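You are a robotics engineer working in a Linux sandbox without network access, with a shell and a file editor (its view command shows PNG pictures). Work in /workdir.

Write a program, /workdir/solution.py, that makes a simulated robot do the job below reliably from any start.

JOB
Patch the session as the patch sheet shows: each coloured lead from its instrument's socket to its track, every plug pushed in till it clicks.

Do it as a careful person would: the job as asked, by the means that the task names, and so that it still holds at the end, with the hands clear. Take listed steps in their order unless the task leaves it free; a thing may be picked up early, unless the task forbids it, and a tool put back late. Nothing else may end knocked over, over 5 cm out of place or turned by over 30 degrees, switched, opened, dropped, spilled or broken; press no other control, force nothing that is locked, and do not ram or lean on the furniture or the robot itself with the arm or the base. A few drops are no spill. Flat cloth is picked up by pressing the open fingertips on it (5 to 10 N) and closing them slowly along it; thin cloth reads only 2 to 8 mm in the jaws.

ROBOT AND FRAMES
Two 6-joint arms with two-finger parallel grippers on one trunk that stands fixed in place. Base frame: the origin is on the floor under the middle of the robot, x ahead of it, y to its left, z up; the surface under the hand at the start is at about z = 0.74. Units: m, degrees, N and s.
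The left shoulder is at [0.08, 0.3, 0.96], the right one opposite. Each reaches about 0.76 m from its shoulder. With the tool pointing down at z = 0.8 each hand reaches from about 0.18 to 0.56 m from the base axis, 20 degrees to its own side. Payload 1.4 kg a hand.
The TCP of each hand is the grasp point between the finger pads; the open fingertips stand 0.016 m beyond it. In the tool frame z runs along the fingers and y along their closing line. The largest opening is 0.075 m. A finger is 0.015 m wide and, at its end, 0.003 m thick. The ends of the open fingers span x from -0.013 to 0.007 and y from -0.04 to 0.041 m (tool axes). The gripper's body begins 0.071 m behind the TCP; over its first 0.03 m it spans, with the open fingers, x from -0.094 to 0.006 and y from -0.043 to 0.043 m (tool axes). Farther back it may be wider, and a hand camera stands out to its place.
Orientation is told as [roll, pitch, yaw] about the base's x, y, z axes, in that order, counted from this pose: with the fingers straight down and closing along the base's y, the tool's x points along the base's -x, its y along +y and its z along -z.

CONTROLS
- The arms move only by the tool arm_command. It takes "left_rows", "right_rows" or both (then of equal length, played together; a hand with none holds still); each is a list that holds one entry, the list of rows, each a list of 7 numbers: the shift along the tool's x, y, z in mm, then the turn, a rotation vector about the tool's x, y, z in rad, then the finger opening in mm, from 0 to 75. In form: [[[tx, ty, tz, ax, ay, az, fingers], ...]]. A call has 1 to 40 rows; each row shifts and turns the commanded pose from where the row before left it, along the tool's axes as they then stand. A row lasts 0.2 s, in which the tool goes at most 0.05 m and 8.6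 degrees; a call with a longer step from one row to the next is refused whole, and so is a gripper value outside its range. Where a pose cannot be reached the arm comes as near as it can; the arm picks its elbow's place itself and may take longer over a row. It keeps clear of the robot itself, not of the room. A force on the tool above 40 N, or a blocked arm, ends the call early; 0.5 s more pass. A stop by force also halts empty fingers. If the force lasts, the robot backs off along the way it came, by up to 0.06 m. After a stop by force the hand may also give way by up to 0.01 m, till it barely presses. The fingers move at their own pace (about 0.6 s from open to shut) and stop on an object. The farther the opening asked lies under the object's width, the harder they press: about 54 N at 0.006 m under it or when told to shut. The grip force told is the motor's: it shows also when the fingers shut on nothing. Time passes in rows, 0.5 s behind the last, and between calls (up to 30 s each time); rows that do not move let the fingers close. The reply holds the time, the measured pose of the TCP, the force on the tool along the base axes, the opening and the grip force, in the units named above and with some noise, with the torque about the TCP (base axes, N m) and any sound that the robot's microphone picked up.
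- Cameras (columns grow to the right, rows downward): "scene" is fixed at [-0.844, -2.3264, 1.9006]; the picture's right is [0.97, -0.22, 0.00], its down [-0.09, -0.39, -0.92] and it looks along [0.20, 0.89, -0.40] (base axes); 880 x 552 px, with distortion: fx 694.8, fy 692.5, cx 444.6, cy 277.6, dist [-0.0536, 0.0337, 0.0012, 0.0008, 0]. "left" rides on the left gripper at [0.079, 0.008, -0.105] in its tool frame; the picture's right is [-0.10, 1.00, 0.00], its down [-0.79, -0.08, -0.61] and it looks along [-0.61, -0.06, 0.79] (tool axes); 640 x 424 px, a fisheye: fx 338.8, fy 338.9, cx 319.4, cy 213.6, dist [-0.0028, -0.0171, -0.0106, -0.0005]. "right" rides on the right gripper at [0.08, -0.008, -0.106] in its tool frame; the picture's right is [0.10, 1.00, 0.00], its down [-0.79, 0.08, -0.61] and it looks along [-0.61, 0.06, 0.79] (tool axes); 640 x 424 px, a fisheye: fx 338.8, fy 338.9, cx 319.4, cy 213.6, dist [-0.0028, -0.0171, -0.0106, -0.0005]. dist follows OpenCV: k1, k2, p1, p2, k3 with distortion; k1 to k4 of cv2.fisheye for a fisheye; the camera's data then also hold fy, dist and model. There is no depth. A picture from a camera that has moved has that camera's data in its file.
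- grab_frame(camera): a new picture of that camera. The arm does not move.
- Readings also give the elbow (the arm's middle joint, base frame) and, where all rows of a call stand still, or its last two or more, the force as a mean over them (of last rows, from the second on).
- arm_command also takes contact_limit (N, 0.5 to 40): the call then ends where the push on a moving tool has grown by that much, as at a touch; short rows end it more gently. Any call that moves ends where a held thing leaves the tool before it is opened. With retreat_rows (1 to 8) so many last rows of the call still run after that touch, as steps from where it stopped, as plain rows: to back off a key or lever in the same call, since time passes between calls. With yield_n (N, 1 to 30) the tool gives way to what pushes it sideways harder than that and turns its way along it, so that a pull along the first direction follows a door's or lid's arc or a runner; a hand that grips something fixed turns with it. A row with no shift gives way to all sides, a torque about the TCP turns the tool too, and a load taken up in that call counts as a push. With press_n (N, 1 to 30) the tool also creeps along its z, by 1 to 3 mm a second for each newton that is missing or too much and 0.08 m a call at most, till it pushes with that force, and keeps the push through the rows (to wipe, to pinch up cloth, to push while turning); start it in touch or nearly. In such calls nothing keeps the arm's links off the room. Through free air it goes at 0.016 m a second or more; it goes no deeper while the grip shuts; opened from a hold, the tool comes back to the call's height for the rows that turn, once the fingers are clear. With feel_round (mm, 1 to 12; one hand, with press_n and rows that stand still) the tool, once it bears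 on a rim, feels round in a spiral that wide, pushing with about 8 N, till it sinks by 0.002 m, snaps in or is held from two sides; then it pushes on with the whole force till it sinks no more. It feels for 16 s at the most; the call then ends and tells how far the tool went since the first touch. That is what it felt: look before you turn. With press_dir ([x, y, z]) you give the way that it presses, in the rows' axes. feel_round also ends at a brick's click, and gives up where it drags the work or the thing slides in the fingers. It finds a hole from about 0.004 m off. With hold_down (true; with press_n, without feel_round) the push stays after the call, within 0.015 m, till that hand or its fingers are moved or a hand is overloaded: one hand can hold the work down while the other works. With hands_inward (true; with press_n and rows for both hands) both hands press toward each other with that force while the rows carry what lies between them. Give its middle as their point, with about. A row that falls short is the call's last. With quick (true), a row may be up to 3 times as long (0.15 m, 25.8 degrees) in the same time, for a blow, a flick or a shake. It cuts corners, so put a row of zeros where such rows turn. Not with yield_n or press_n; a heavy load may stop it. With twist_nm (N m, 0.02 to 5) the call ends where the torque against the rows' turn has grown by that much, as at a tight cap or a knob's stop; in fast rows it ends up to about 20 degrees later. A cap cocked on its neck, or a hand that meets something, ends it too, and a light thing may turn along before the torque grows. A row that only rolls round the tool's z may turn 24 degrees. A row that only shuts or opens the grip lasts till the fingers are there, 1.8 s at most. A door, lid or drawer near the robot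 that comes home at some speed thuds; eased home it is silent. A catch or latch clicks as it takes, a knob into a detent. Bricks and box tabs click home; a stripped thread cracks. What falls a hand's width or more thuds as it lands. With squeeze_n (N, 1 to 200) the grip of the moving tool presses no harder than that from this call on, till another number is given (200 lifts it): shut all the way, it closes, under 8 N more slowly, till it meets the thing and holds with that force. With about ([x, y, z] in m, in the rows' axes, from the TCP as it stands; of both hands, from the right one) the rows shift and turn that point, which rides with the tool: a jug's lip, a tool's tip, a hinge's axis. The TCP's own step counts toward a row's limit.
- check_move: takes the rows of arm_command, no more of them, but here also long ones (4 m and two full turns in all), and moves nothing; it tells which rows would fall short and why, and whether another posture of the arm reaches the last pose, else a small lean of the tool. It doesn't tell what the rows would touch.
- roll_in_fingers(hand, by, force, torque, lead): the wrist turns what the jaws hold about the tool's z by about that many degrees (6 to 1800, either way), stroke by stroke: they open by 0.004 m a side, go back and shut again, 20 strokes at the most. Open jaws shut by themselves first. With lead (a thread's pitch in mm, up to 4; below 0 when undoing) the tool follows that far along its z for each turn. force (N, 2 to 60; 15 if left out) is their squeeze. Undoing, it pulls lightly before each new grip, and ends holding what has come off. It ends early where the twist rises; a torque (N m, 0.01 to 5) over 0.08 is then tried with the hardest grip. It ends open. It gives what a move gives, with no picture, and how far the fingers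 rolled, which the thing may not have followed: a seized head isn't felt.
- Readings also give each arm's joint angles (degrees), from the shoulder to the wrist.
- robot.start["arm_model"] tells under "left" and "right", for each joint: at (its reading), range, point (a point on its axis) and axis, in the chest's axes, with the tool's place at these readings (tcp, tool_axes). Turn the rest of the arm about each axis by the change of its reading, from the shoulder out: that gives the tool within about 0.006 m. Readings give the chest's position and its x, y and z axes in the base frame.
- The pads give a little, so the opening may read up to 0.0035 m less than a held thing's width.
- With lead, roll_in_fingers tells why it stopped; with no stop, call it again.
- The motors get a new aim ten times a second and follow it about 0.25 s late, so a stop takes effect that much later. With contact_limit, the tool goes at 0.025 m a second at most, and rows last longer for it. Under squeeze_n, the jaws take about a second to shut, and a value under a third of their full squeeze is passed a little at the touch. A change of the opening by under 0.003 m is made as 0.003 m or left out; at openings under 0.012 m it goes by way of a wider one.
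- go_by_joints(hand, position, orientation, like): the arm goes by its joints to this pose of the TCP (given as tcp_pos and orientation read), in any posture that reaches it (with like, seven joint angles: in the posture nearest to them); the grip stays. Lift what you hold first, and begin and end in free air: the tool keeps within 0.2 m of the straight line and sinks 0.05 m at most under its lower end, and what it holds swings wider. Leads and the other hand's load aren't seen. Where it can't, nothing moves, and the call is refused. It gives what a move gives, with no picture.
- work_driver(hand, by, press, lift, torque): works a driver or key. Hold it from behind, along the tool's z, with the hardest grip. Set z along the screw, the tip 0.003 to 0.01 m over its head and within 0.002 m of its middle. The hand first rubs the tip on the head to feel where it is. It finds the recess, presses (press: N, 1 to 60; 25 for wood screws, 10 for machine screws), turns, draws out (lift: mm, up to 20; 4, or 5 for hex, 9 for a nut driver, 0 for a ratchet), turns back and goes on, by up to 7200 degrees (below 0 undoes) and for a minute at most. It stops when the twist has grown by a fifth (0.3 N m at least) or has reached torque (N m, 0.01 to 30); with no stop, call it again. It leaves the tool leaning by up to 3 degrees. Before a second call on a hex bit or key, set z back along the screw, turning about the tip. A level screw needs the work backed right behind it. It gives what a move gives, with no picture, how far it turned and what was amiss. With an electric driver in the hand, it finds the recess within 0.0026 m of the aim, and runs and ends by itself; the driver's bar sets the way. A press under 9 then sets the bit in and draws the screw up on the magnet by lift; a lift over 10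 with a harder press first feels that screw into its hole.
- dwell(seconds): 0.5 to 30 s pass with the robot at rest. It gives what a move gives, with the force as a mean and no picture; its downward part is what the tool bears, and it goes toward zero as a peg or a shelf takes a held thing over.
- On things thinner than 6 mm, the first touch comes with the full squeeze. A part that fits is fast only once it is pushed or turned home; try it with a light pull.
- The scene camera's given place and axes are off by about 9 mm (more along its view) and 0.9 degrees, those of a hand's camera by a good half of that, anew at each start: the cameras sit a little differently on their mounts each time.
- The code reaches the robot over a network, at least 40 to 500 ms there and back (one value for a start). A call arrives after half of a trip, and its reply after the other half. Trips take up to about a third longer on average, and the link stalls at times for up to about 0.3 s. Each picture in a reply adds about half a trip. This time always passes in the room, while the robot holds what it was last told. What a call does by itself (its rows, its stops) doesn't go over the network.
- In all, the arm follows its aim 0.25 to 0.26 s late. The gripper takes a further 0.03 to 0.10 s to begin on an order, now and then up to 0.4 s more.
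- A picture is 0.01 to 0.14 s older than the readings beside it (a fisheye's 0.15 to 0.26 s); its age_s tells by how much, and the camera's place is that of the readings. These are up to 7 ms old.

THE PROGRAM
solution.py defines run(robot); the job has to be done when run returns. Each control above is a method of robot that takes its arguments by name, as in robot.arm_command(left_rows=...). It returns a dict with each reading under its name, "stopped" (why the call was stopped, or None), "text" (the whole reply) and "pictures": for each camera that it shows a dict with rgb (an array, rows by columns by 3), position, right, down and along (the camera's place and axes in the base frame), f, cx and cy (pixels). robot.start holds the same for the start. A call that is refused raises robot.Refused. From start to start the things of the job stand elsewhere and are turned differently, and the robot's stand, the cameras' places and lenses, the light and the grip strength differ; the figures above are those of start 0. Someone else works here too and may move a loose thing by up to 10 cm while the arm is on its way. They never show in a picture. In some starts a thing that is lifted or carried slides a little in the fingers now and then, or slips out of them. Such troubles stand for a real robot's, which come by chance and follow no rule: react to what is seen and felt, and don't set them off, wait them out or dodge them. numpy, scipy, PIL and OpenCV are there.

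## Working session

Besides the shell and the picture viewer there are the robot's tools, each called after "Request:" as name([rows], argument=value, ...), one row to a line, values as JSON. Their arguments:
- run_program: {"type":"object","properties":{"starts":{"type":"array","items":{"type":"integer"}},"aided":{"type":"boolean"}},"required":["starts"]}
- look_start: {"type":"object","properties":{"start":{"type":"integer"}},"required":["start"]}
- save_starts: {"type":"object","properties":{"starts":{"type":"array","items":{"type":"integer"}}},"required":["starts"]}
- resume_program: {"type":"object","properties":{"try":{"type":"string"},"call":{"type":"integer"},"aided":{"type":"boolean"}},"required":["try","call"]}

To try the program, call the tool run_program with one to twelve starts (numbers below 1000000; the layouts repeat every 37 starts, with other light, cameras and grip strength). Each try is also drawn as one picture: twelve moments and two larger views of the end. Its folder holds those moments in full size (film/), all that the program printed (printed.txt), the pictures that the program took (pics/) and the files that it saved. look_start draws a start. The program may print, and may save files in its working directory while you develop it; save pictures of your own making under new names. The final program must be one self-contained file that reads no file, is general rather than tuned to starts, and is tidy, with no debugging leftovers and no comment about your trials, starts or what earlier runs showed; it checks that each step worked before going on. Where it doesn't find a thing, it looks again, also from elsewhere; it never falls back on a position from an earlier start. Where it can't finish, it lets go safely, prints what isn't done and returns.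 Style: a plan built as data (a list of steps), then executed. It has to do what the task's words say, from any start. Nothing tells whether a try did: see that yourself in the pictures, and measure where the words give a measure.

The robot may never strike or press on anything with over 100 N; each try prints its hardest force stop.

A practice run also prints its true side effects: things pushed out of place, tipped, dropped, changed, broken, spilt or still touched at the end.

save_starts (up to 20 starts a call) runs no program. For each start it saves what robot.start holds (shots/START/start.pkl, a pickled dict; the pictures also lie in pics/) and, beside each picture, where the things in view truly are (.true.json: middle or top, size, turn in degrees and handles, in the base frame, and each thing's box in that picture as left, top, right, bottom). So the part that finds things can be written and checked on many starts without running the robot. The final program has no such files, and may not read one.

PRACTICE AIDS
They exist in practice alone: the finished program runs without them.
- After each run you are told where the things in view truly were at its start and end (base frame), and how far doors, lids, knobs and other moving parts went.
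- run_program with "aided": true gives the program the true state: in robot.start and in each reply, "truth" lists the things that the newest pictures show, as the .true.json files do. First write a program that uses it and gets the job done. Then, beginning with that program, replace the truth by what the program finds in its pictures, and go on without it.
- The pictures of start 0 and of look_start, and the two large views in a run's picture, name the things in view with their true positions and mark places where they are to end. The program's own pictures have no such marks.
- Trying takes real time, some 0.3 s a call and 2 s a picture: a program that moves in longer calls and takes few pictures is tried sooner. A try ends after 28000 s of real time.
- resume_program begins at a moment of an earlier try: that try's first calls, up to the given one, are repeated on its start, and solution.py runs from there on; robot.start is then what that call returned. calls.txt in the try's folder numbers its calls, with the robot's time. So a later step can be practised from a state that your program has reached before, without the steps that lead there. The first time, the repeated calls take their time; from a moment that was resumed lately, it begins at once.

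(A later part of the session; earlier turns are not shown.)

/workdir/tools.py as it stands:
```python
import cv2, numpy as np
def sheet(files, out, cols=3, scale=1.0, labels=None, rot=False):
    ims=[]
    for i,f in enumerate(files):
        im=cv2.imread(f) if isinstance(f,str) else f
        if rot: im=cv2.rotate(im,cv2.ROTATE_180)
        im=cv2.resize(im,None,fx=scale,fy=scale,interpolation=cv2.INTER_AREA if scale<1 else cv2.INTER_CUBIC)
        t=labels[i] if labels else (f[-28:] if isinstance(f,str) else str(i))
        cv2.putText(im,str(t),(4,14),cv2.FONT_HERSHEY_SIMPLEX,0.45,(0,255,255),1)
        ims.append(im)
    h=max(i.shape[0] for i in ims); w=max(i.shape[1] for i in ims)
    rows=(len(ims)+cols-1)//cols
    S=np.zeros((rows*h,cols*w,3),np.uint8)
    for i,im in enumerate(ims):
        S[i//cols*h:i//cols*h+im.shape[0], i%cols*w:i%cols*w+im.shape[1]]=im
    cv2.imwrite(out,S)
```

```bash
cd /workdir; ls runs/003_start0 runs/003_start0/pics | head -60; cat runs/003_start0/printed.txt | sed -n 19,75p | cut -c1-400; cat runs/003_start0/calls.txt | cut -c1-200 | head -20
```

```text
runs/003_start0:
calls.txt
film
film.png
out.pkl
pics
printed.txt
solution.py

runs/003_start0/pics:
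000_left.json
000_left.png
000_right.json
000_right.png
000_scene.json
000_scene.png
002_right.json
002_right.png
004_right.json
004_right.png
007_right.json
007_right.png
009_right.json
009_right.png
011_right.json
011_right.png
014_right.json
014_right.png
016_right.json
016_right.png
018_right.json
018_right.png
021_right.json
021_right.png
023_right.json
023_right.png
026_left.json
026_left.png
028_left.json
028_left.png
031_left.json
031_left.png
033_left.json
033_left.png
035_right.json
035_right.png
036_left.json
036_left.png
039_right.json
039_right.png
040_scene.json
040_scene.png
chest axes: [[1.0, -0.0004, 0.0], [0.0004, 1.0, 0.0], [0.0, 0.0, 1.0]]
 right t 1.5 cmd [ 0.33 -0.25  0.95] [  0. -20.   0.] err mm [ 1.5 -0.6  0.4] rpy [0.4, -19.9, 0.3] F [0.3, -0.4, -0.2] g 0.0749 0.0 q [10.7, -7.5, 0.0, 118.1, 49.7, 93.1, 9.7] stop None pics []
time_s: 1.5
left_tcp_pos: [0.3083, 0.2991, 1.0145]
left_orientation: [-0.1, -0.2, -0.2]
left_wrist_force: [0.6, -0.1, 0.2]
left_torque: [0.01, -0.04, 0.0]
left_grip_width: 0.0749
left_gripper_force: 0.0
left_joint angles: [0.1, 4.6, 0.0, 91.9, 83.3, 89.9, -0.1]
left_elbow: [0.101, 0.3003, 1.223]
right_tcp_pos: [0.3315, -0.2506, 0.9504]
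right_orientation: [0.4, -19.9, 0.3]
right_wrist_force: [0.3, -0.4, -0.2]
right_torque: [0.03, 0.05, 0.05]
right_grip_width: 0.0749
right_gripper_force: 0.0
right_joint angles: [10.7, -7.5, 0.0, 118.1, 49.7, 93.1, 9.7]
right_elbow: [0.046, -0.303, 1.222]
right joints allow a turn about the tool's z of: [110.0, -140.0]
chest position: [0.0001, 0.0001, 0.96]
chest axes: [[1.0, 0.0, 0.0], [0.0, 1.0, 0.0], [0.0, 0.0, 1.0]]
taken
 right t 3.6 cmd [ 0.4  -0.25  0.9 ] [  0. -30.   0.] err mm [-0.4  0.4  1.8] rpy [0.2, -30.2, -0.3] F [0.0, 0.3, -0.3] g 0.0749 0.0 q [9.6, 1.4, 0.0, 123.7, 25.0, 94.7, 8.6] stop None pics []
 right t 5.9 cmd [ 0.4  -0.13  0.88] [  0. -30.   0.] err mm [-0.4  0.9  0.8] rpy [0.1, -30.2, 0.1] F [-1.3, -1.6, 0.8] g 0.0749 0.2 q [30.1, 12.5, 0.0, 115.9, 24.8, 104.5, 26.5] stop None pics []
 right t 7.7 cmd [ 0.42 -0.13  0.83] [  0. -30.   0.] err mm [-1.   0.8 -0.2] rpy [-0.1, -30.2, -0.3] F [0.3, 0.2, 0.7] g 0.0749 0.0 q [28.6, 21.4, 0.0, 117.2, 14.4, 104.2, 25.6] stop None pics []
 right t 9.5 cmd [ 0.47 -0.13  0.8 ] [  0. -25.   0.] err mm [-0.1  0.5  1.1] rpy [-0.1, -25.2, -0.3] F [-2.5, -0.5, -0.3] g 0.0749 0.1 q [24.3, 35.7, 0.0, 100.6, 20.6, 100.3, 22.6] stop None pics []
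 right t 11.1 cmd [ 0.47 -0.13  0.79] [  0. -25.   0.] err mm [-0.9  0.   2.5] rpy [-0.2, -25.1, -0.3] F [0.3, 0.2, 1.3] g 0.0749 0.1 q [24.3, 36.7, 0.0, 101.3, 19.0, 100.4, 22.6] stop None pics []
 right t 13.2 cmd [ 0.45 -0.13  0.9 ] [  0. -25.   0.] err mm [0.3 0.7 0.8] rpy [0.1, -25.0, -0.1] F [1.5, 0.5, 1.4] g 0.0749 0.1 q [25.3, 23.6, 0.0, 94.8, 38.7, 100.4, 23.3] stop None pics []
 right t 15.3 cmd [ 0.5  -0.13  0.95] [  0. -25.   0.] err mm [-1.   1.6  1.9] rpy [0.0, -25.3, -0.3] F [-2.0, -0.8, -0.9] g 0.0749 0.0 q [22.8, 32.2, 0.0, 70.3, 54.0, 99.6, 21.1] stop None pics []
 right t 17.3 cmd [ 0.5  -0.13  0.97] [ 0. -5.  0.] err mm [ -5.6  -0.8 -10.1] rpy [-0.7, -9.7, -0.2] F [2.6, 1.6, 0.1] g 0.0749 0.1 q [20.8, 54.4, 0.0, 28.3, 88.5, 94.1, 20.7] stop None pics []
 right t 20.3 cmd [ 0.35 -0.3   0.95] [ 0. -5.  0.] err mm [ -2.    0.1 -27.2] rpy [-0.3, -10.5, -0.3] F [0.4, 0.1, 0.1] g 0.0749 0.0 q [0.2, 4.7, 0.0, 111.9, 52.9, 90.4, 0.5] stop None pics []
 left t 23.1 cmd [0.35 0.15 0.92] [  0. -10.   0.] err mm [-1.   1.4  0.7] rpy [-0.2, -10.1, -0.2] F [1.1, 0.4, -0.1] g 0.0749 0.0 q [26.0, 12.9, 0.0, 102.8, 55.2, 94.2, 25.5] stop None pics []
 left t 25.9 cmd [0.42 0.1  0.86] [  0. -20. -40.] err mm [-0.4  0.7  0.4] rpy [0.3, -20.0, -39.8] F [0.1, -0.4, 0.1] g 0.0749 0.1 q [28.7, 26.4, 0.0, 99.6, 34.3, 86.5, -10.5] stop None pics []
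 left t 28.1 cmd [0.45 0.08 0.86] [  0. -20. -60.] err mm [-0.2  0.2  0.7] rpy [0.2, -19.9, -60.0] F [-2.0, 1.2, 0.2] g 0.0749 0.0 q [28.4, 34.9, 0.0, 85.9, 41.9, 79.9, -30.0] stop None pics []
 right t 30.4 cmd [ 0.4  -0.25  0.88] [  0. -25.   0.] err mm [  4.3   1.5 -17.4] rpy [0.3, -31.0, 0.0] F [-0.2, -0.3, 0.2] g 0.0749 0.2 q [9.7, 6.0, 0.0, 129.1, 14.3, 94.7, 8.4] stop None pics []
 right t 32.7 cmd [ 0.4  -0.25  0.88] [  0. -25.   0.] err mm [  4.2   0.7 -17.5] rpy [0.3, -30.9, -0.1] F [0.9, -0.6, 0.7] g 0.0137 0.1 q [9.5, 6.0, 0.0, 129.2, 14.3, 94.6, 8.3] stop None pics []
 right t 35.3 cmd [ 0.4  -0.25  0.88] [  0. -25.   0.] err mm [  4.    1.5 -17.6] rpy [0.3, -30.9, -0.1] F [-0.5, 0.1, -0.3] g 0.0 41.8 q [9.7, 6.0, 0.0, 129.1, 14.3, 94.7, 8.4] stop None pics []
1 1.5 s arm_command
2 1.9 s grab_frame
3 3.6 s arm_command
4 3.8 s grab_frame
5 5.9 s arm_command
6 6.2 s grab_frame
7 7.7 s arm_command
8 7.9 s grab_frame
9 9.5 s arm_command
10 9.7 s grab_frame
11 11.1 s arm_command
12 11.3 s grab_frame
13 13.2 s arm_command
14 13.6 s grab_frame
15 15.3 s arm_command
16 15.6 s grab_frame
17 17.3 s arm_command
18 17.5 s grab_frame
19 20.3 s arm_command
20 20.6 s grab_frame
```

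View /workdir/runs/003_start0/film.png

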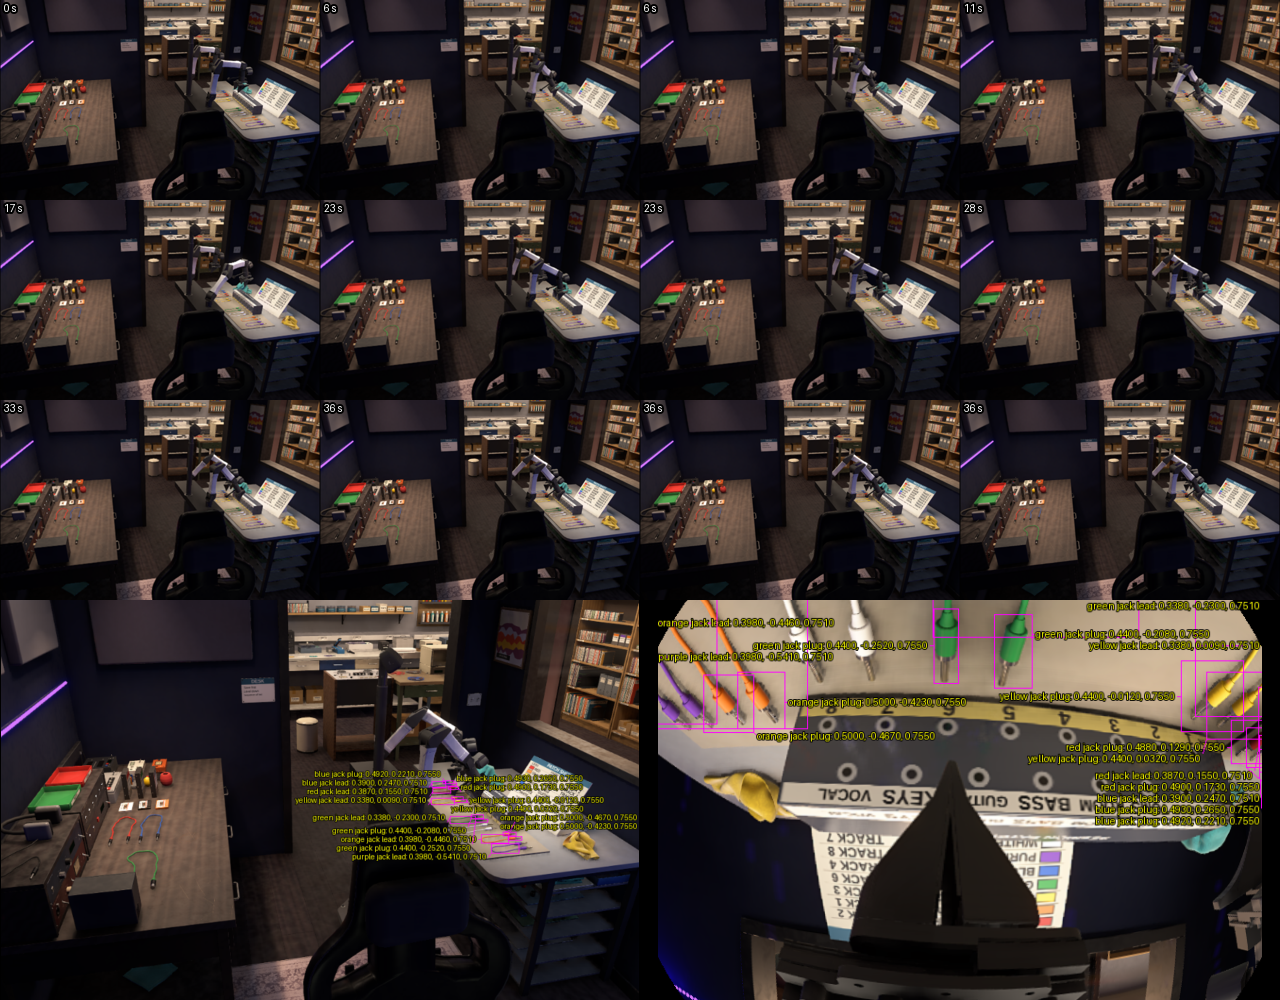

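```bash
cd /workdir; python3 -c "
from tools import *
import glob
f=sorted(glob.glob('runs/003_start0/pics/*right.png'))[1:10]
sheet(f,'tmp/a.png',cols=3,scale=1,rot=True)
f=sorted(glob.glob('runs/003_start0/pics/*left.png'))[1:]+['runs/003_start0/pics/035_right.png']
sheet(f,'tmp/b.png',cols=3,scale=1,rot=True)
"
```

```text
(no output)
```

View /workdir/tmp/a.png

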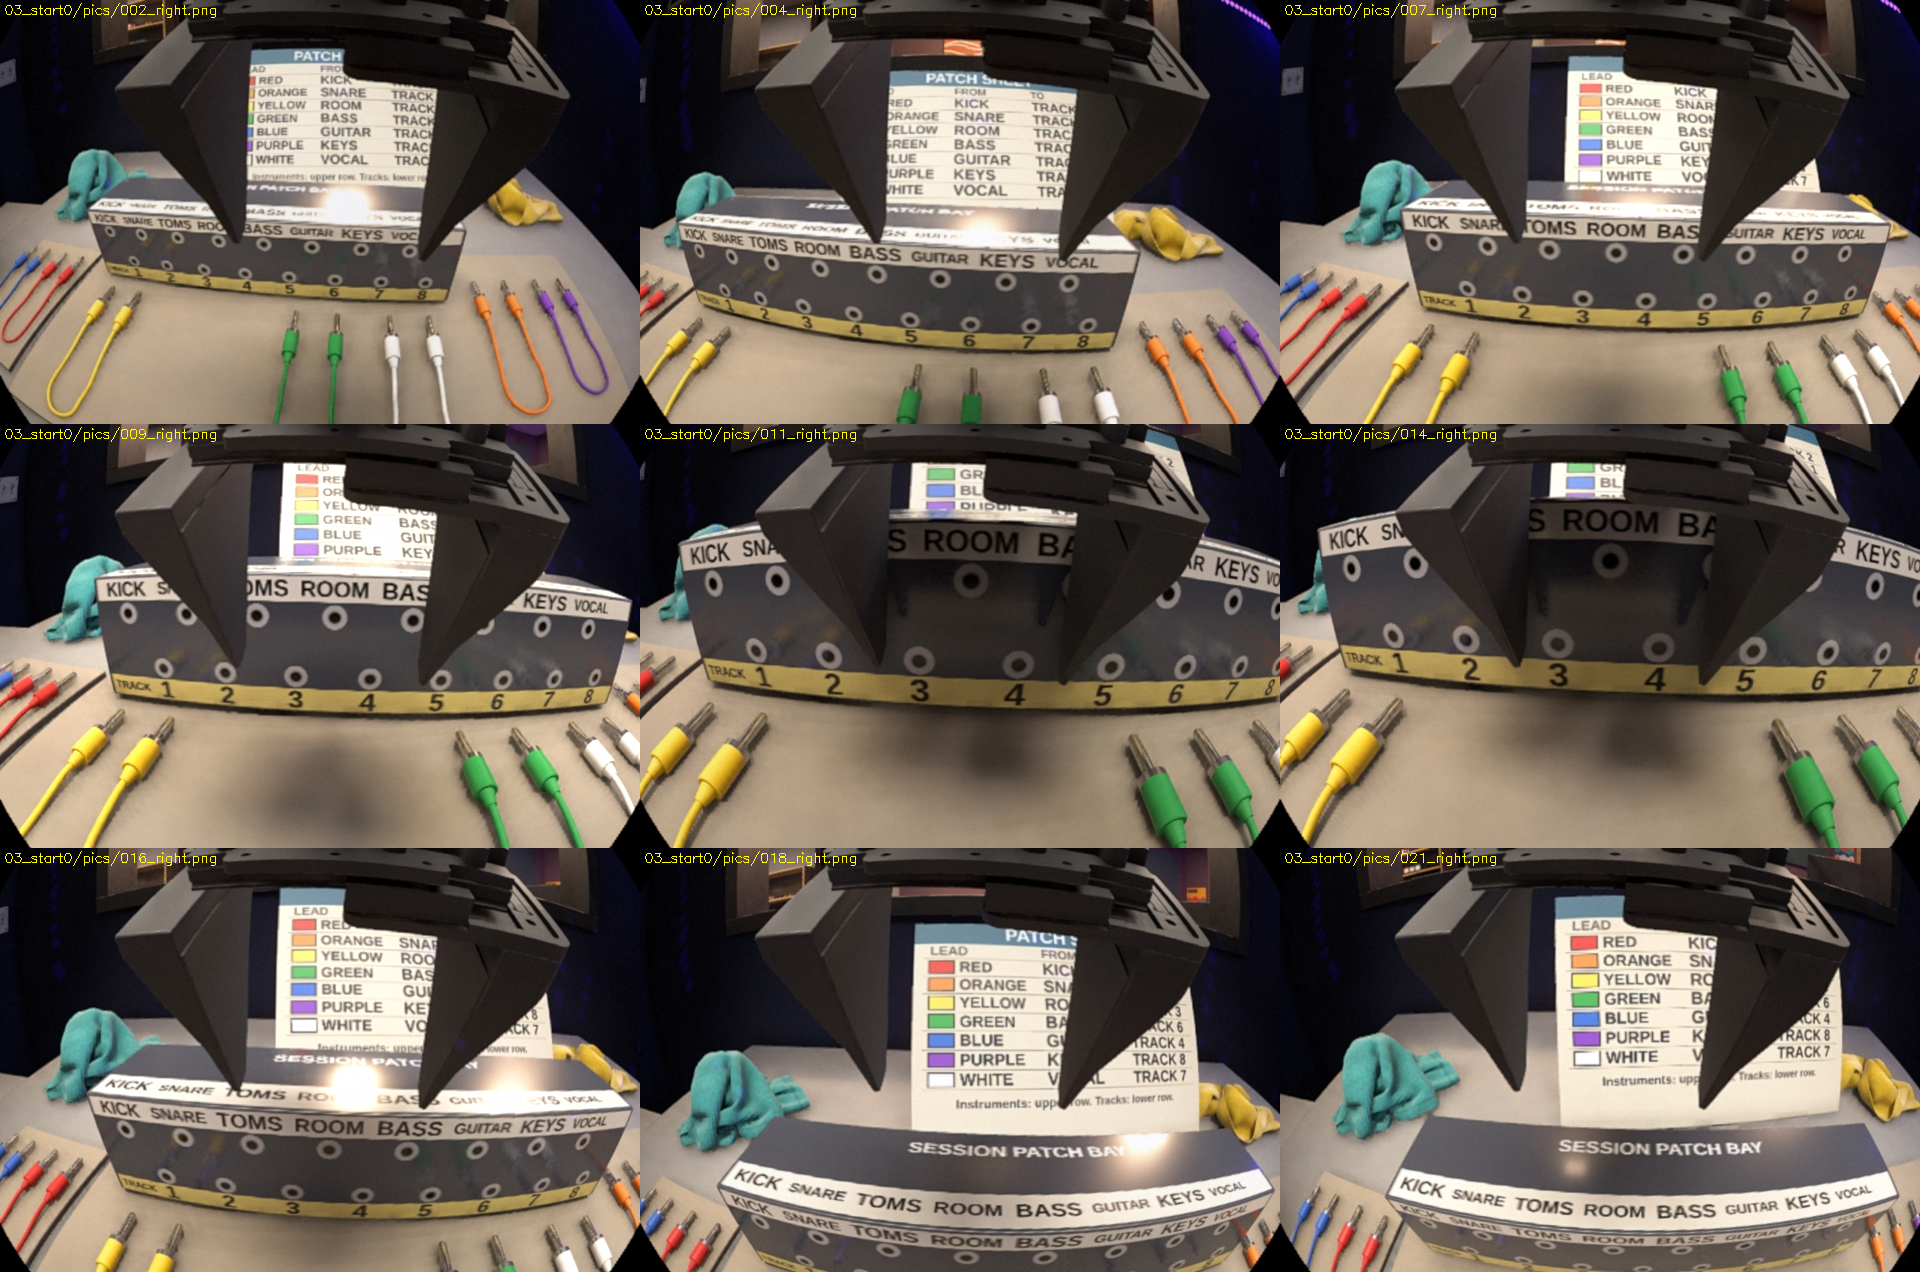

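View /workdir/tmp/b.png

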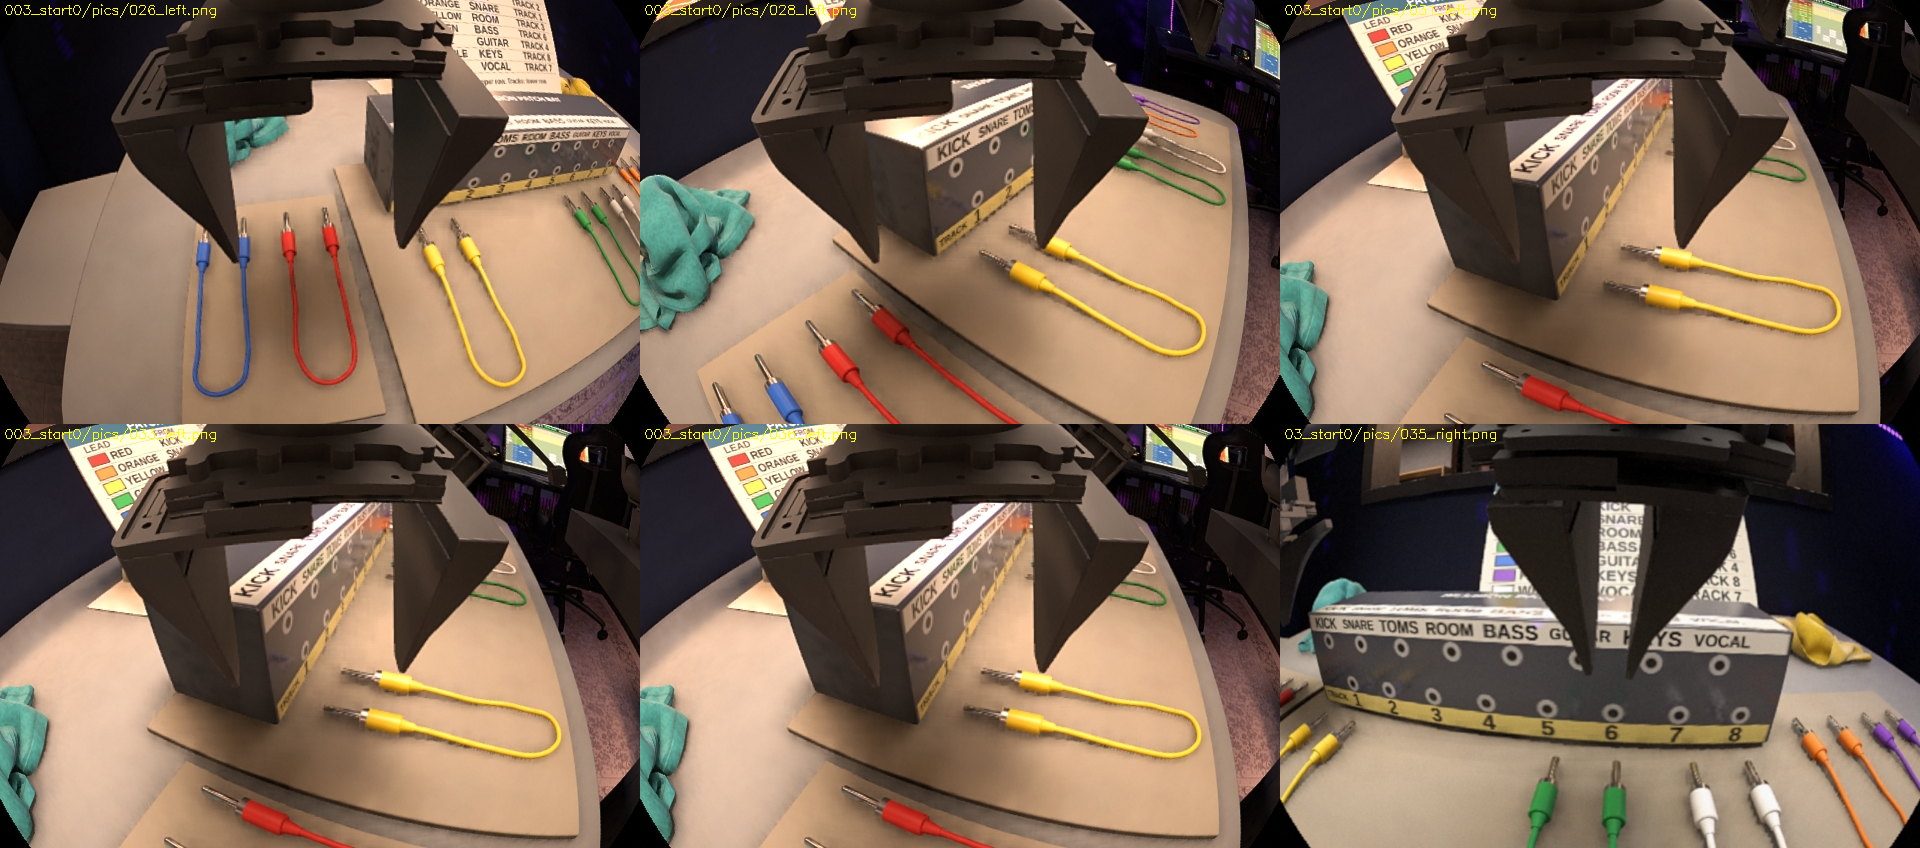

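```bash
cd /workdir; cat > cam.py <<'E'
import numpy as np, cv2, json, pickle
from scipy.spatial.transform import Rotation as Rot
class Cam:
    def __init__(s,d):
        s.p=np.array(d['position'],float); R=np.array([d['right'],d['down'],d['along']],float).T
        u,_,v=np.linalg.svd(R); s.R=u@v
        s.f=np.array([d['f'],d['fy']]); s.c=np.array([d['cx'],d['cy']]); s.k=np.array(d['dist'],float); s.rgb=d.get('rgb'); s.model=d['model']
    def pix(s,Q):
        Q=np.asarray(Q,float)
        if s.model!='fisheye':
            x=Q[...,0]/Q[...,2]; y=Q[...,1]/Q[...,2]; r2=x*x+y*y; k=s.k
            d=1+k[0]*r2+k[1]*r2**2+k[4]*r2**3
            return np.stack([x*d+2*k[2]*x*y+k[3]*(r2+2*x*x), y*d+k[2]*(r2+2*y*y)+2*k[3]*x*y],-1)*s.f+s.c
        r=np.hypot(Q[...,0],Q[...,1])+1e-12; t=np.arctan2(r,Q[...,2]); t2=t*t
        td=t*(1+t2*(s.k[0]+t2*(s.k[1]+t2*(s.k[2]+t2*s.k[3]))))
        return Q[...,:2]*(td/r)[...,None]*s.f+s.c
    def project(s,P): return s.pix((np.asarray(P,float)-s.p)@s.R)
    def rayc(s,uv):
        m=(np.asarray(uv,float)-s.c)/s.f; td=np.linalg.norm(m,axis=-1)+1e-12; t=td.copy()
        for _ in range(8):
            t2=t*t; t=td/(1+t2*(s.k[0]+t2*(s.k[1]+t2*(s.k[2]+t2*s.k[3]))))
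        return np.concatenate([m*(np.sin(t)/td)[...,None],np.cos(t)[...,None]],-1)
    def ray(s,uv): return s.rayc(uv)@s.R.T
    def hit(s,uv,axis,val):
        d=s.ray(uv); return s.p+d*((val-s.p[axis])/d[...,axis])[...,None]
def load(path):
    d=json.load(open(path.replace('.png','.json'))); d['rgb']=cv2.imread(path)[...,::-1].copy(); return Cam(d)
def warp(c,P):
    uv=c.project(P).astype(np.float32); return cv2.remap(c.rgb,uv[...,0],uv[...,1],cv2.INTER_CUBIC)
E
cat > t1.py <<'E'
from cam import *
from scipy.optimize import least_squares
D='runs/003_start0/pics/'
# manual picks in the rotated montage (x,y within tile)
P={'007':dict(U={0:(153,242),1:(196,246),2:(247,250),3:(305,254),4:(364,255),5:(466,256),6:(521,255),7:(559,253)},L={0:(187,288),1:(242,294),2:(303,298),3:(367,301),4:(426,301),5:(477,298),6:(522,295),7:(560,289)}),
 '009':dict(U={0:(128,189),2:(257,191),3:(334,193),4:(413,196),6:(542,202),7:(588,205)},L={0:(164,243),1:(224,248),2:(295,253),3:(370,255),4:(441,256),5:(502,255),6:(553,253),7:(594,251)}),
 '011':dict(U={0:(73,159),1:(137,156),3:(330,157),6:(593,178)},L={0:(120,227),1:(188,232),2:(278,237),3:(378,240),4:(471,242),5:(545,240),6:(602,236)}),
 '004':dict(U={0:(58,250),1:(90,257),2:(131,263),3:(180,269),4:(238,275),5:(300,279),6:(365,282),7:(429,283)},L={0:(85,290),1:(121,298),2:(165,306),3:(214,313),4:(271,320),5:(330,324),6:(391,326),7:(448,326)}),
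}
del P['007']['U']
P['007']['U']={0:(153,242),1:(196,246)}
cams={k:load(D+k+'_right.png') for k in P}
def model(x,row,i): 
    return np.array([x[0],x[1]-i*x[2]+(x[3] if row=='L' else 0),x[4] if row=='U' else x[5]])
def res(x):
    r=[]
    for k,v in P.items():
        c=cams[k]; R=c.R@Rot.from_rotvec(x[6:9]).as_matrix(); p=c.p+c.R@x[9:12]
        for row in v:
            for i,uv in v[row].items():
                r+=list(c.pix((model(x,row,i)-p)@R)-(np.array([639,423])-uv))
    return np.r_[r,x[9:12]*300]
o=least_squares(res,[0.52,0,0.045,-0.02,0.8,0.77,0,0,0,0,0,0],loss='soft_l1')
print(o.x.round(4),np.degrees(o.x[6:9]),np.abs(o.fun).mean()); print(o.fun.round(1))
E
python3 t1.py
```

```text
[ 5.013e-01  1.100e-02  4.840e-02 -2.420e-02  8.235e-01  7.836e-01
 -6.700e-02 -1.080e-02  3.710e-02  2.000e-04 -2.600e-03  6.900e-03] [-3.83861998 -0.61726083  2.12394537] 1.4961292075286874
[ 1.6 -0.6  1.9 -0.5  2.3 -1.1  3.5 -0.8  1.4 -1.3 -3.1 -3.  -6.1 -3.2
 -7.9 -5.6  0.6 -0.7 -9.8 -1.1  0.4  1.5  1.1  0.9  0.4  0.5  1.5  0.5
  1.5 -0.1  1.7  0.   1.6  1.3 -0.1  1.7  0.4  2.8  1.3  1.9  1.4  1.5
  0.2  0.3 -0.  -0.8  0.6 -1.5  0.2 -0.9 -0.2 -0.9 -2.6 -0.1 -1.4  0.5
  4.5  0.6 -0.6  0.5 -2.2  0.5 -2.4 -0.3 -2.2 -0.2 -2.4 -2.5  0.5 -5.8
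 -2.8 -3.1 -3.1 -1.3 -1.9 -0.8 -1.1 -0.2  0.6  0.8  0.1  0.8  0.   1.4
  1.1  1.8 -1.4 -1.6 -1.  -1.   0.2 -0.3 -0.7 -0.1  0.1  1.4 -0.8  1.8
  0.1  2.6  0.4  3.8  0.1 -0.8  2.1]
```

```bash
cd /workdir; cat > t2.py <<'E'
from cam import *
from scipy.optimize import least_squares
D='runs/003_start0/pics/'
x=np.array([ 5.013e-01,1.100e-02,4.840e-02,-2.420e-02,8.235e-01,7.836e-01,-6.700e-02,-1.080e-02,3.710e-02,2.000e-04,-2.600e-03,6.900e-03])
S=np.array([[x[0],x[1]-i*x[2]+(x[3] if row=='L' else 0),x[4] if row=='U' else x[5]] for row in 'UL' for i in range(8)])
res=0.0004
g=np.arange(-35,36)*res
t=np.arange(-22,23)*res; rr=np.hypot(*np.meshgrid(t,t))
T=((rr>0.0031)&(rr<0.0062)).astype(np.float32); T[rr<0.0031]=-0.3; T=cv2.GaussianBlur(T,(0,0),1.5)
obs=[];cams=[]
for k in ['002','004','007','009','011','014','016','023','035','039']:
    c=load(D+k+'_right.png'); c.p=c.p+c.R@x[9:12]; c.R=c.R@Rot.from_rotvec(x[6:9]).as_matrix()
    o=[]
    for i,s in enumerate(S):
        Y,Z=np.meshgrid(-g,-g); P=np.stack([np.full_like(Y,s[0]),s[1]+Y,s[2]+Z],-1)
        im=cv2.cvtColor(warp(c,P),cv2.COLOR_RGB2GRAY).astype(np.float32)
        m=cv2.matchTemplate(im,T,cv2.TM_CCOEFF_NORMED); _,v,_,(a,b)=cv2.minMaxLoc(m)
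        if v>0.75 and 0<a<m.shape[1]-1 and 0<b<m.shape[0]-1:
            da=.5*(m[b,a-1]-m[b,a+1])/(m[b,a-1]-2*m[b,a]+m[b,a+1]); db=.5*(m[b-1,a]-m[b+1,a])/(m[b-1,a]-2*m[b,a]+m[b+1,a])
            o.append((i,c.project(s-np.array([0,a+da-13,b+db-13])*res),v))
    print(k,len(o),np.round([q[2] for q in o],2))
    if len(o)>=7: obs.append(o);cams.append((k,c))
def model(y): return np.array([[0.5,y[4]-i*0.048+(y[0] if row=='L' else 0),0.78+(y[1] if row=='U' else 0)] for row in 'UL' for i in range(8)])
def f(y):
    M=model(y); r=[]
    for j,(o,(k,c)) in enumerate(zip(obs,cams)):
        z=y[5+6*j:11+6*j]; R=c.R@Rot.from_rotvec(z[:3]).as_matrix(); p=c.p+z[3:]
        for i,uv,_ in o: r+=list(c.pix((M[i]-p)@R)-uv)
    return np.r_[r,y[2:4],(y[4]-0.011)*1e4]
o=least_squares(f,np.r_[-0.024,0.04,0,0,0.011,np.zeros(6*len(cams))],loss='soft_l1',x_scale=0.01)
y=o.x; print(y[:5],np.sqrt((o.fun**2).mean()))
out=[]
for j,(k,c) in enumerate(cams):
    z=y[5+6*j:11+6*j]; print(k,np.degrees(z[:3]).round(2),(z[3:]*1000).round(1)); c.R=c.R@Rot.from_rotvec(z[:3]).as_matrix(); c.p=c.p+z[3:]
pickle.dump(dict(cams),open('tmp/cams0.pkl','wb'))
C=dict(cams); ims=[]
for k in ('007','009','011','035'):
    Y,Z=np.meshgrid(np.arange(0.06,-0.40,-0.00025),np.arange(0.86,0.75,-0.00025))
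    ims.append(warp(C[k],np.stack([np.full_like(Y,0.5),Y,Z],-1)))
cv2.imwrite('tmp/a.png',np.vstack(ims)[...,::-1])
E
python3 t2.py
```

```text
002 0 []
004 0 []
007 0 []
009 0 []
011 0 []
014 0 []
016 0 []
023 0 []
035 0 []
039 0 []
[-0.024  0.04   0.     0.     0.011] 0.0Traceback (most recent call last):
  File "/workdir/t2.py", line 39, in <module>
    ims.append(warp(C[k],np.stack([np.full_like(Y,0.5),Y,Z],-1)))
                    ~^^^
KeyError: '007'
```

View /workdir/tmp/a.png

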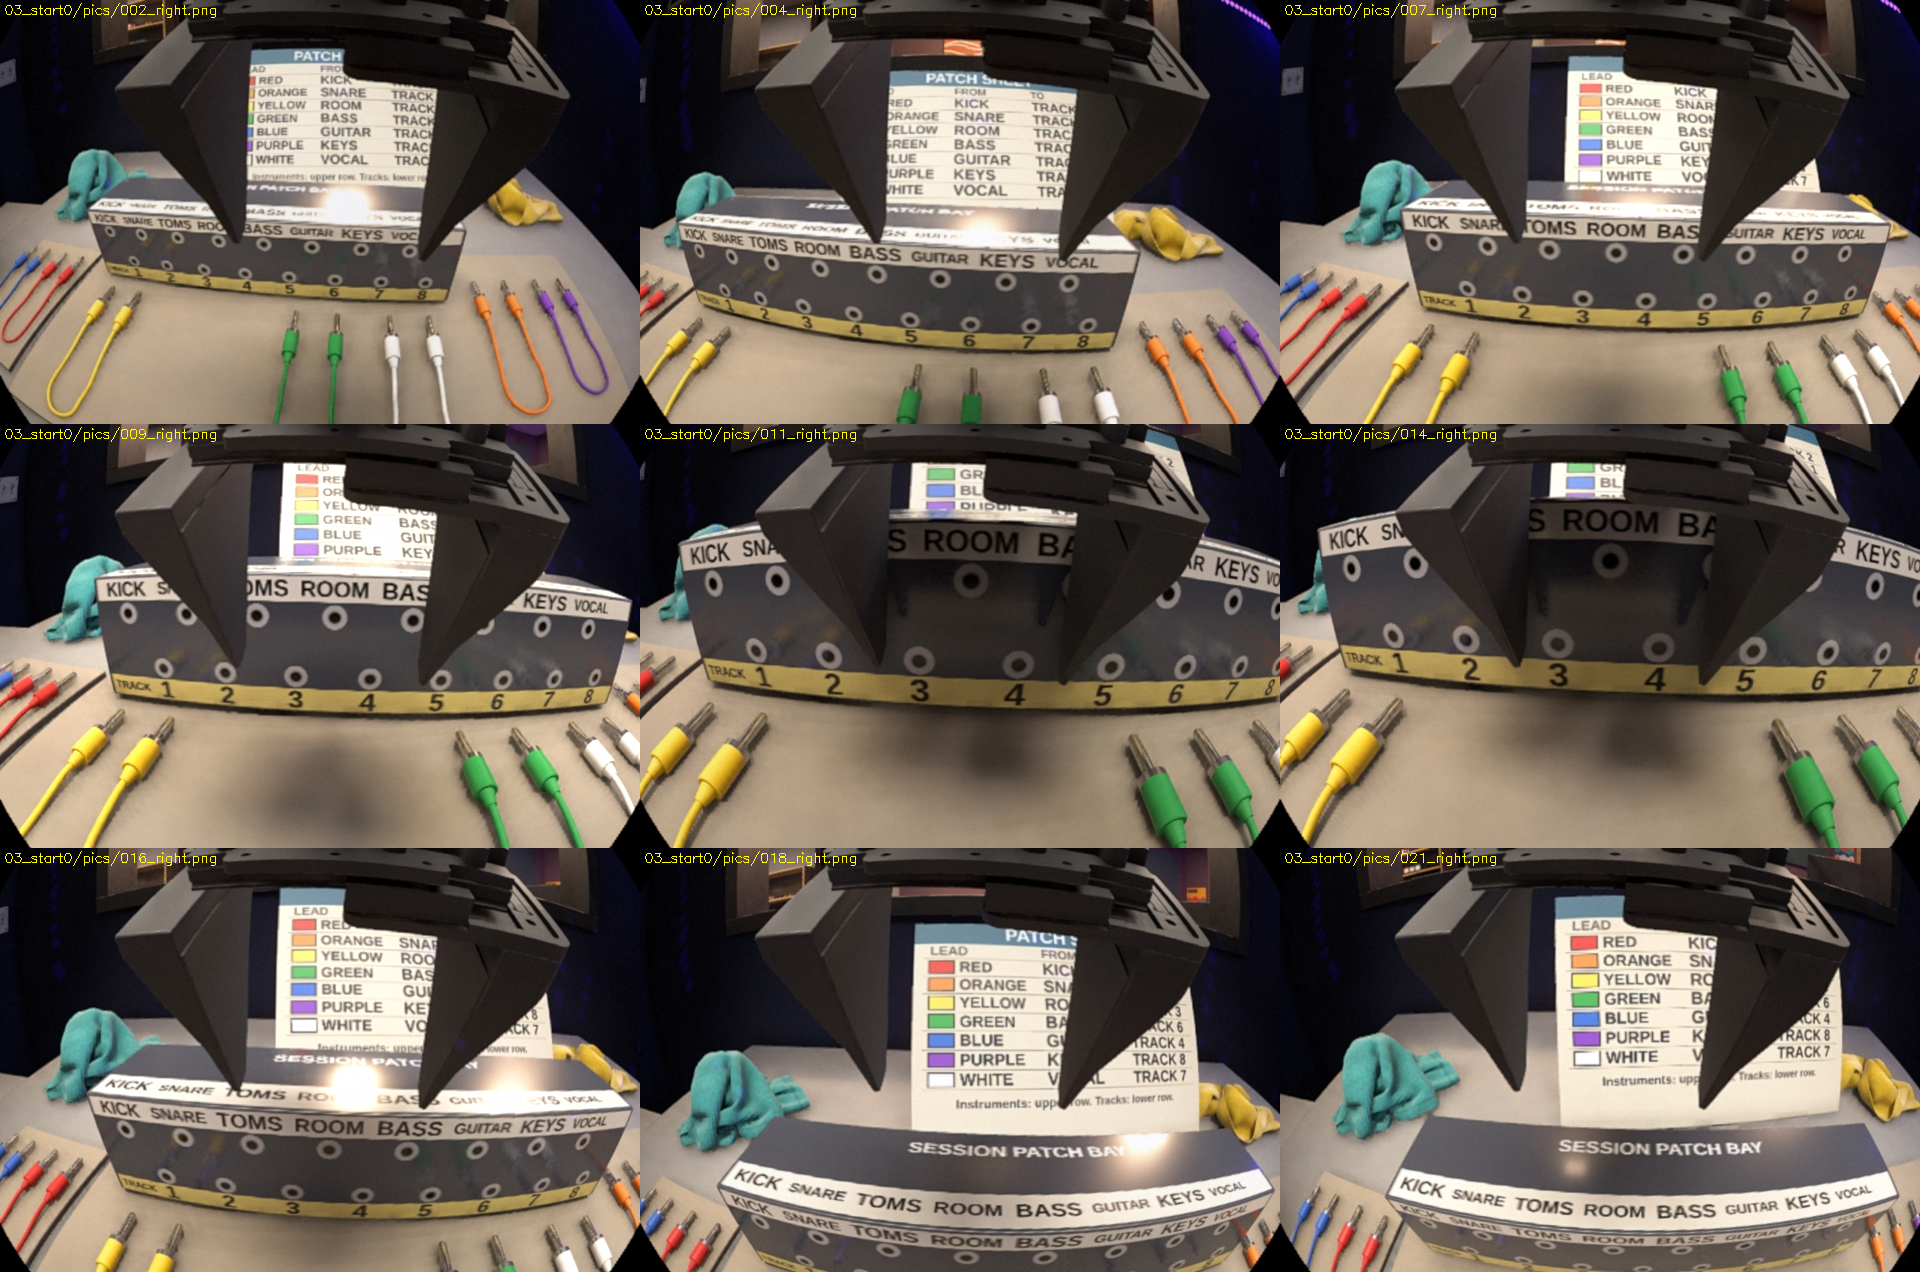

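```bash
cd /workdir; cat > t3.py <<'E'
from cam import *
D='runs/003_start0/pics/'
x=np.array([ 5.013e-01,1.100e-02,4.840e-02,-2.420e-02,8.235e-01,7.836e-01,-6.700e-02,-1.080e-02,3.710e-02,2.000e-04,-2.600e-03,6.900e-03])
ims=[]
for k in ('009','011'):
    c=load(D+k+'_right.png'); c.p=c.p+c.R@x[9:12]; c.R=c.R@Rot.from_rotvec(x[6:9]).as_matrix()
    Y,Z=np.meshgrid(np.arange(0.06,-0.26,-0.00025),np.arange(0.86,0.75,-0.00025))
    ims.append(warp(c,np.stack([np.full_like(Y,0.5013),Y,Z],-1)))
cv2.imwrite('tmp/a.png',np.vstack(ims)[...,::-1])
E
python3 t3.py
```

```text
(no output)
```

View /workdir/tmp/a.png

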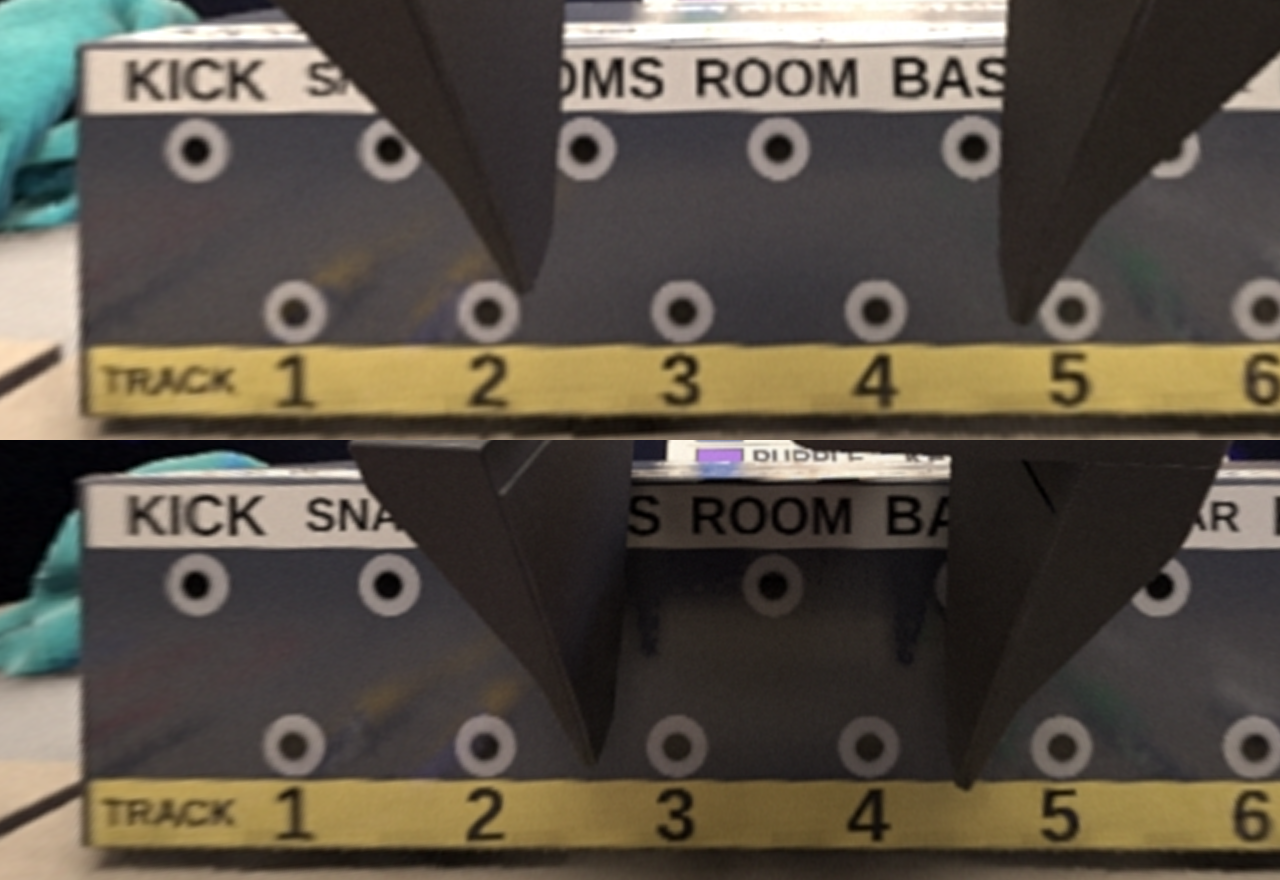

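```bash
cd /workdir; sed -i 's/rr>0.0031/rr>0.0037/; s/rr<0.0062/rr<0.0077/; s/rr<0.0031/rr<0.0037/; s/t=np.arange(-22,23)/t=np.arange(-22,23)/; s/v>0.75/v>0.7/' t2.py; python3 t2.py
cat > t4.py <<'E'
from cam import *
C=pickle.load(open('tmp/cams0.pkl','rb'))
ims=[]
for z in (0.755,):
  for k in ('002','023','009'):
    X,Y=np.meshgrid(np.arange(0.52,0.39,-0.00025),np.arange(-0.18,-0.38,-0.00025),indexing='ij')
    im=warp(C[k],np.stack([X,Y,np.full_like(Y,z)],-1)).copy()
    for y in (-0.208,-0.252): cv2.line(im,(int((-0.18-y)/0.00025),0),(int((-0.18-y)/0.00025),600),(255,0,255),1)
    for x in (0.405,0.44,0.475): cv2.line(im,(0,int((0.52-x)/0.00025)),(800,int((0.52-x)/0.00025)),(255,0,255),1)
    ims.append(im[:,:620])
cv2.imwrite('tmp/a.png',np.hstack(ims)[...,::-1])
E
python3 t4.py
```

```text
002 16 [0.92 0.94 0.96 0.96 0.96 0.97 0.96 0.95 0.87 0.89 0.87 0.88 0.91 0.93
 0.93 0.92]
004 16 [0.96 0.96 0.97 0.98 0.99 0.98 0.98 0.98 0.92 0.92 0.94 0.94 0.94 0.93
 0.93 0.94]
007 16 [0.98 0.97 0.98 0.98 0.98 0.98 0.98 0.98 0.93 0.93 0.93 0.93 0.94 0.94
 0.93 0.92]
009 15 [0.98 0.79 0.96 0.98 0.96 0.98 0.98 0.95 0.94 0.96 0.95 0.9  0.95 0.93
 0.93]
011 11 [0.97 0.98 0.89 0.98 0.95 0.94 0.94 0.94 0.94 0.95 0.92]
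014 11 [0.97 0.92 0.94 0.98 0.96 0.94 0.95 0.94 0.93 0.94 0.94]
016 16 [0.96 0.97 0.98 0.98 0.98 0.97 0.96 0.97 0.91 0.91 0.92 0.92 0.9  0.92
 0.91 0.88]
023 0 []
035 15 [0.92 0.97 0.97 0.98 0.99 0.95 0.98 0.92 0.94 0.94 0.95 0.95 0.95 0.95
 0.95]
039 16 [0.93 0.97 0.98 0.98 0.98 0.99 0.98 0.98 0.93 0.94 0.95 0.96 0.94 0.96
 0.94 0.96]
[-2.39733204e-02  3.99890973e-02  8.96424417e-20  1.94550872e-19
  1.10000000e-02] 0.06542438319409767
002 [ 0.08 -0.05 -0.65] [ 6.   2.7 -9.2]
004 [ 0.11 -0.09 -0.64] [ 3.   3.  -4.8]
007 [0.43 0.26 0.28] [ 1.9  1.2 -4.3]
009 [0.43 0.23 0.2 ] [ 1.7  0.8 -2.1]
011 [ 0.43  0.14 -0.06] [-0.6 -0.1 -2.7]
014 [ 0.44  0.14 -0.03] [ 0.3 -0.3 -1.9]
016 [0.44 0.09 0.04] [ 0.8  0.1 -6.6]
035 [ 0.12 -0.12 -0.7 ] [ 3.   2.9 -3.2]
039 [ 0.09 -0.22 -0.64] [ 3.1  2.3 -3.2]Traceback (most recent call last):
  File "/workdir/t4.py", line 7, in <module>
    im=warp(C[k],np.stack([X,Y,np.full_like(Y,z)],-1)).copy()
            ~^^^
KeyError: '023'
```

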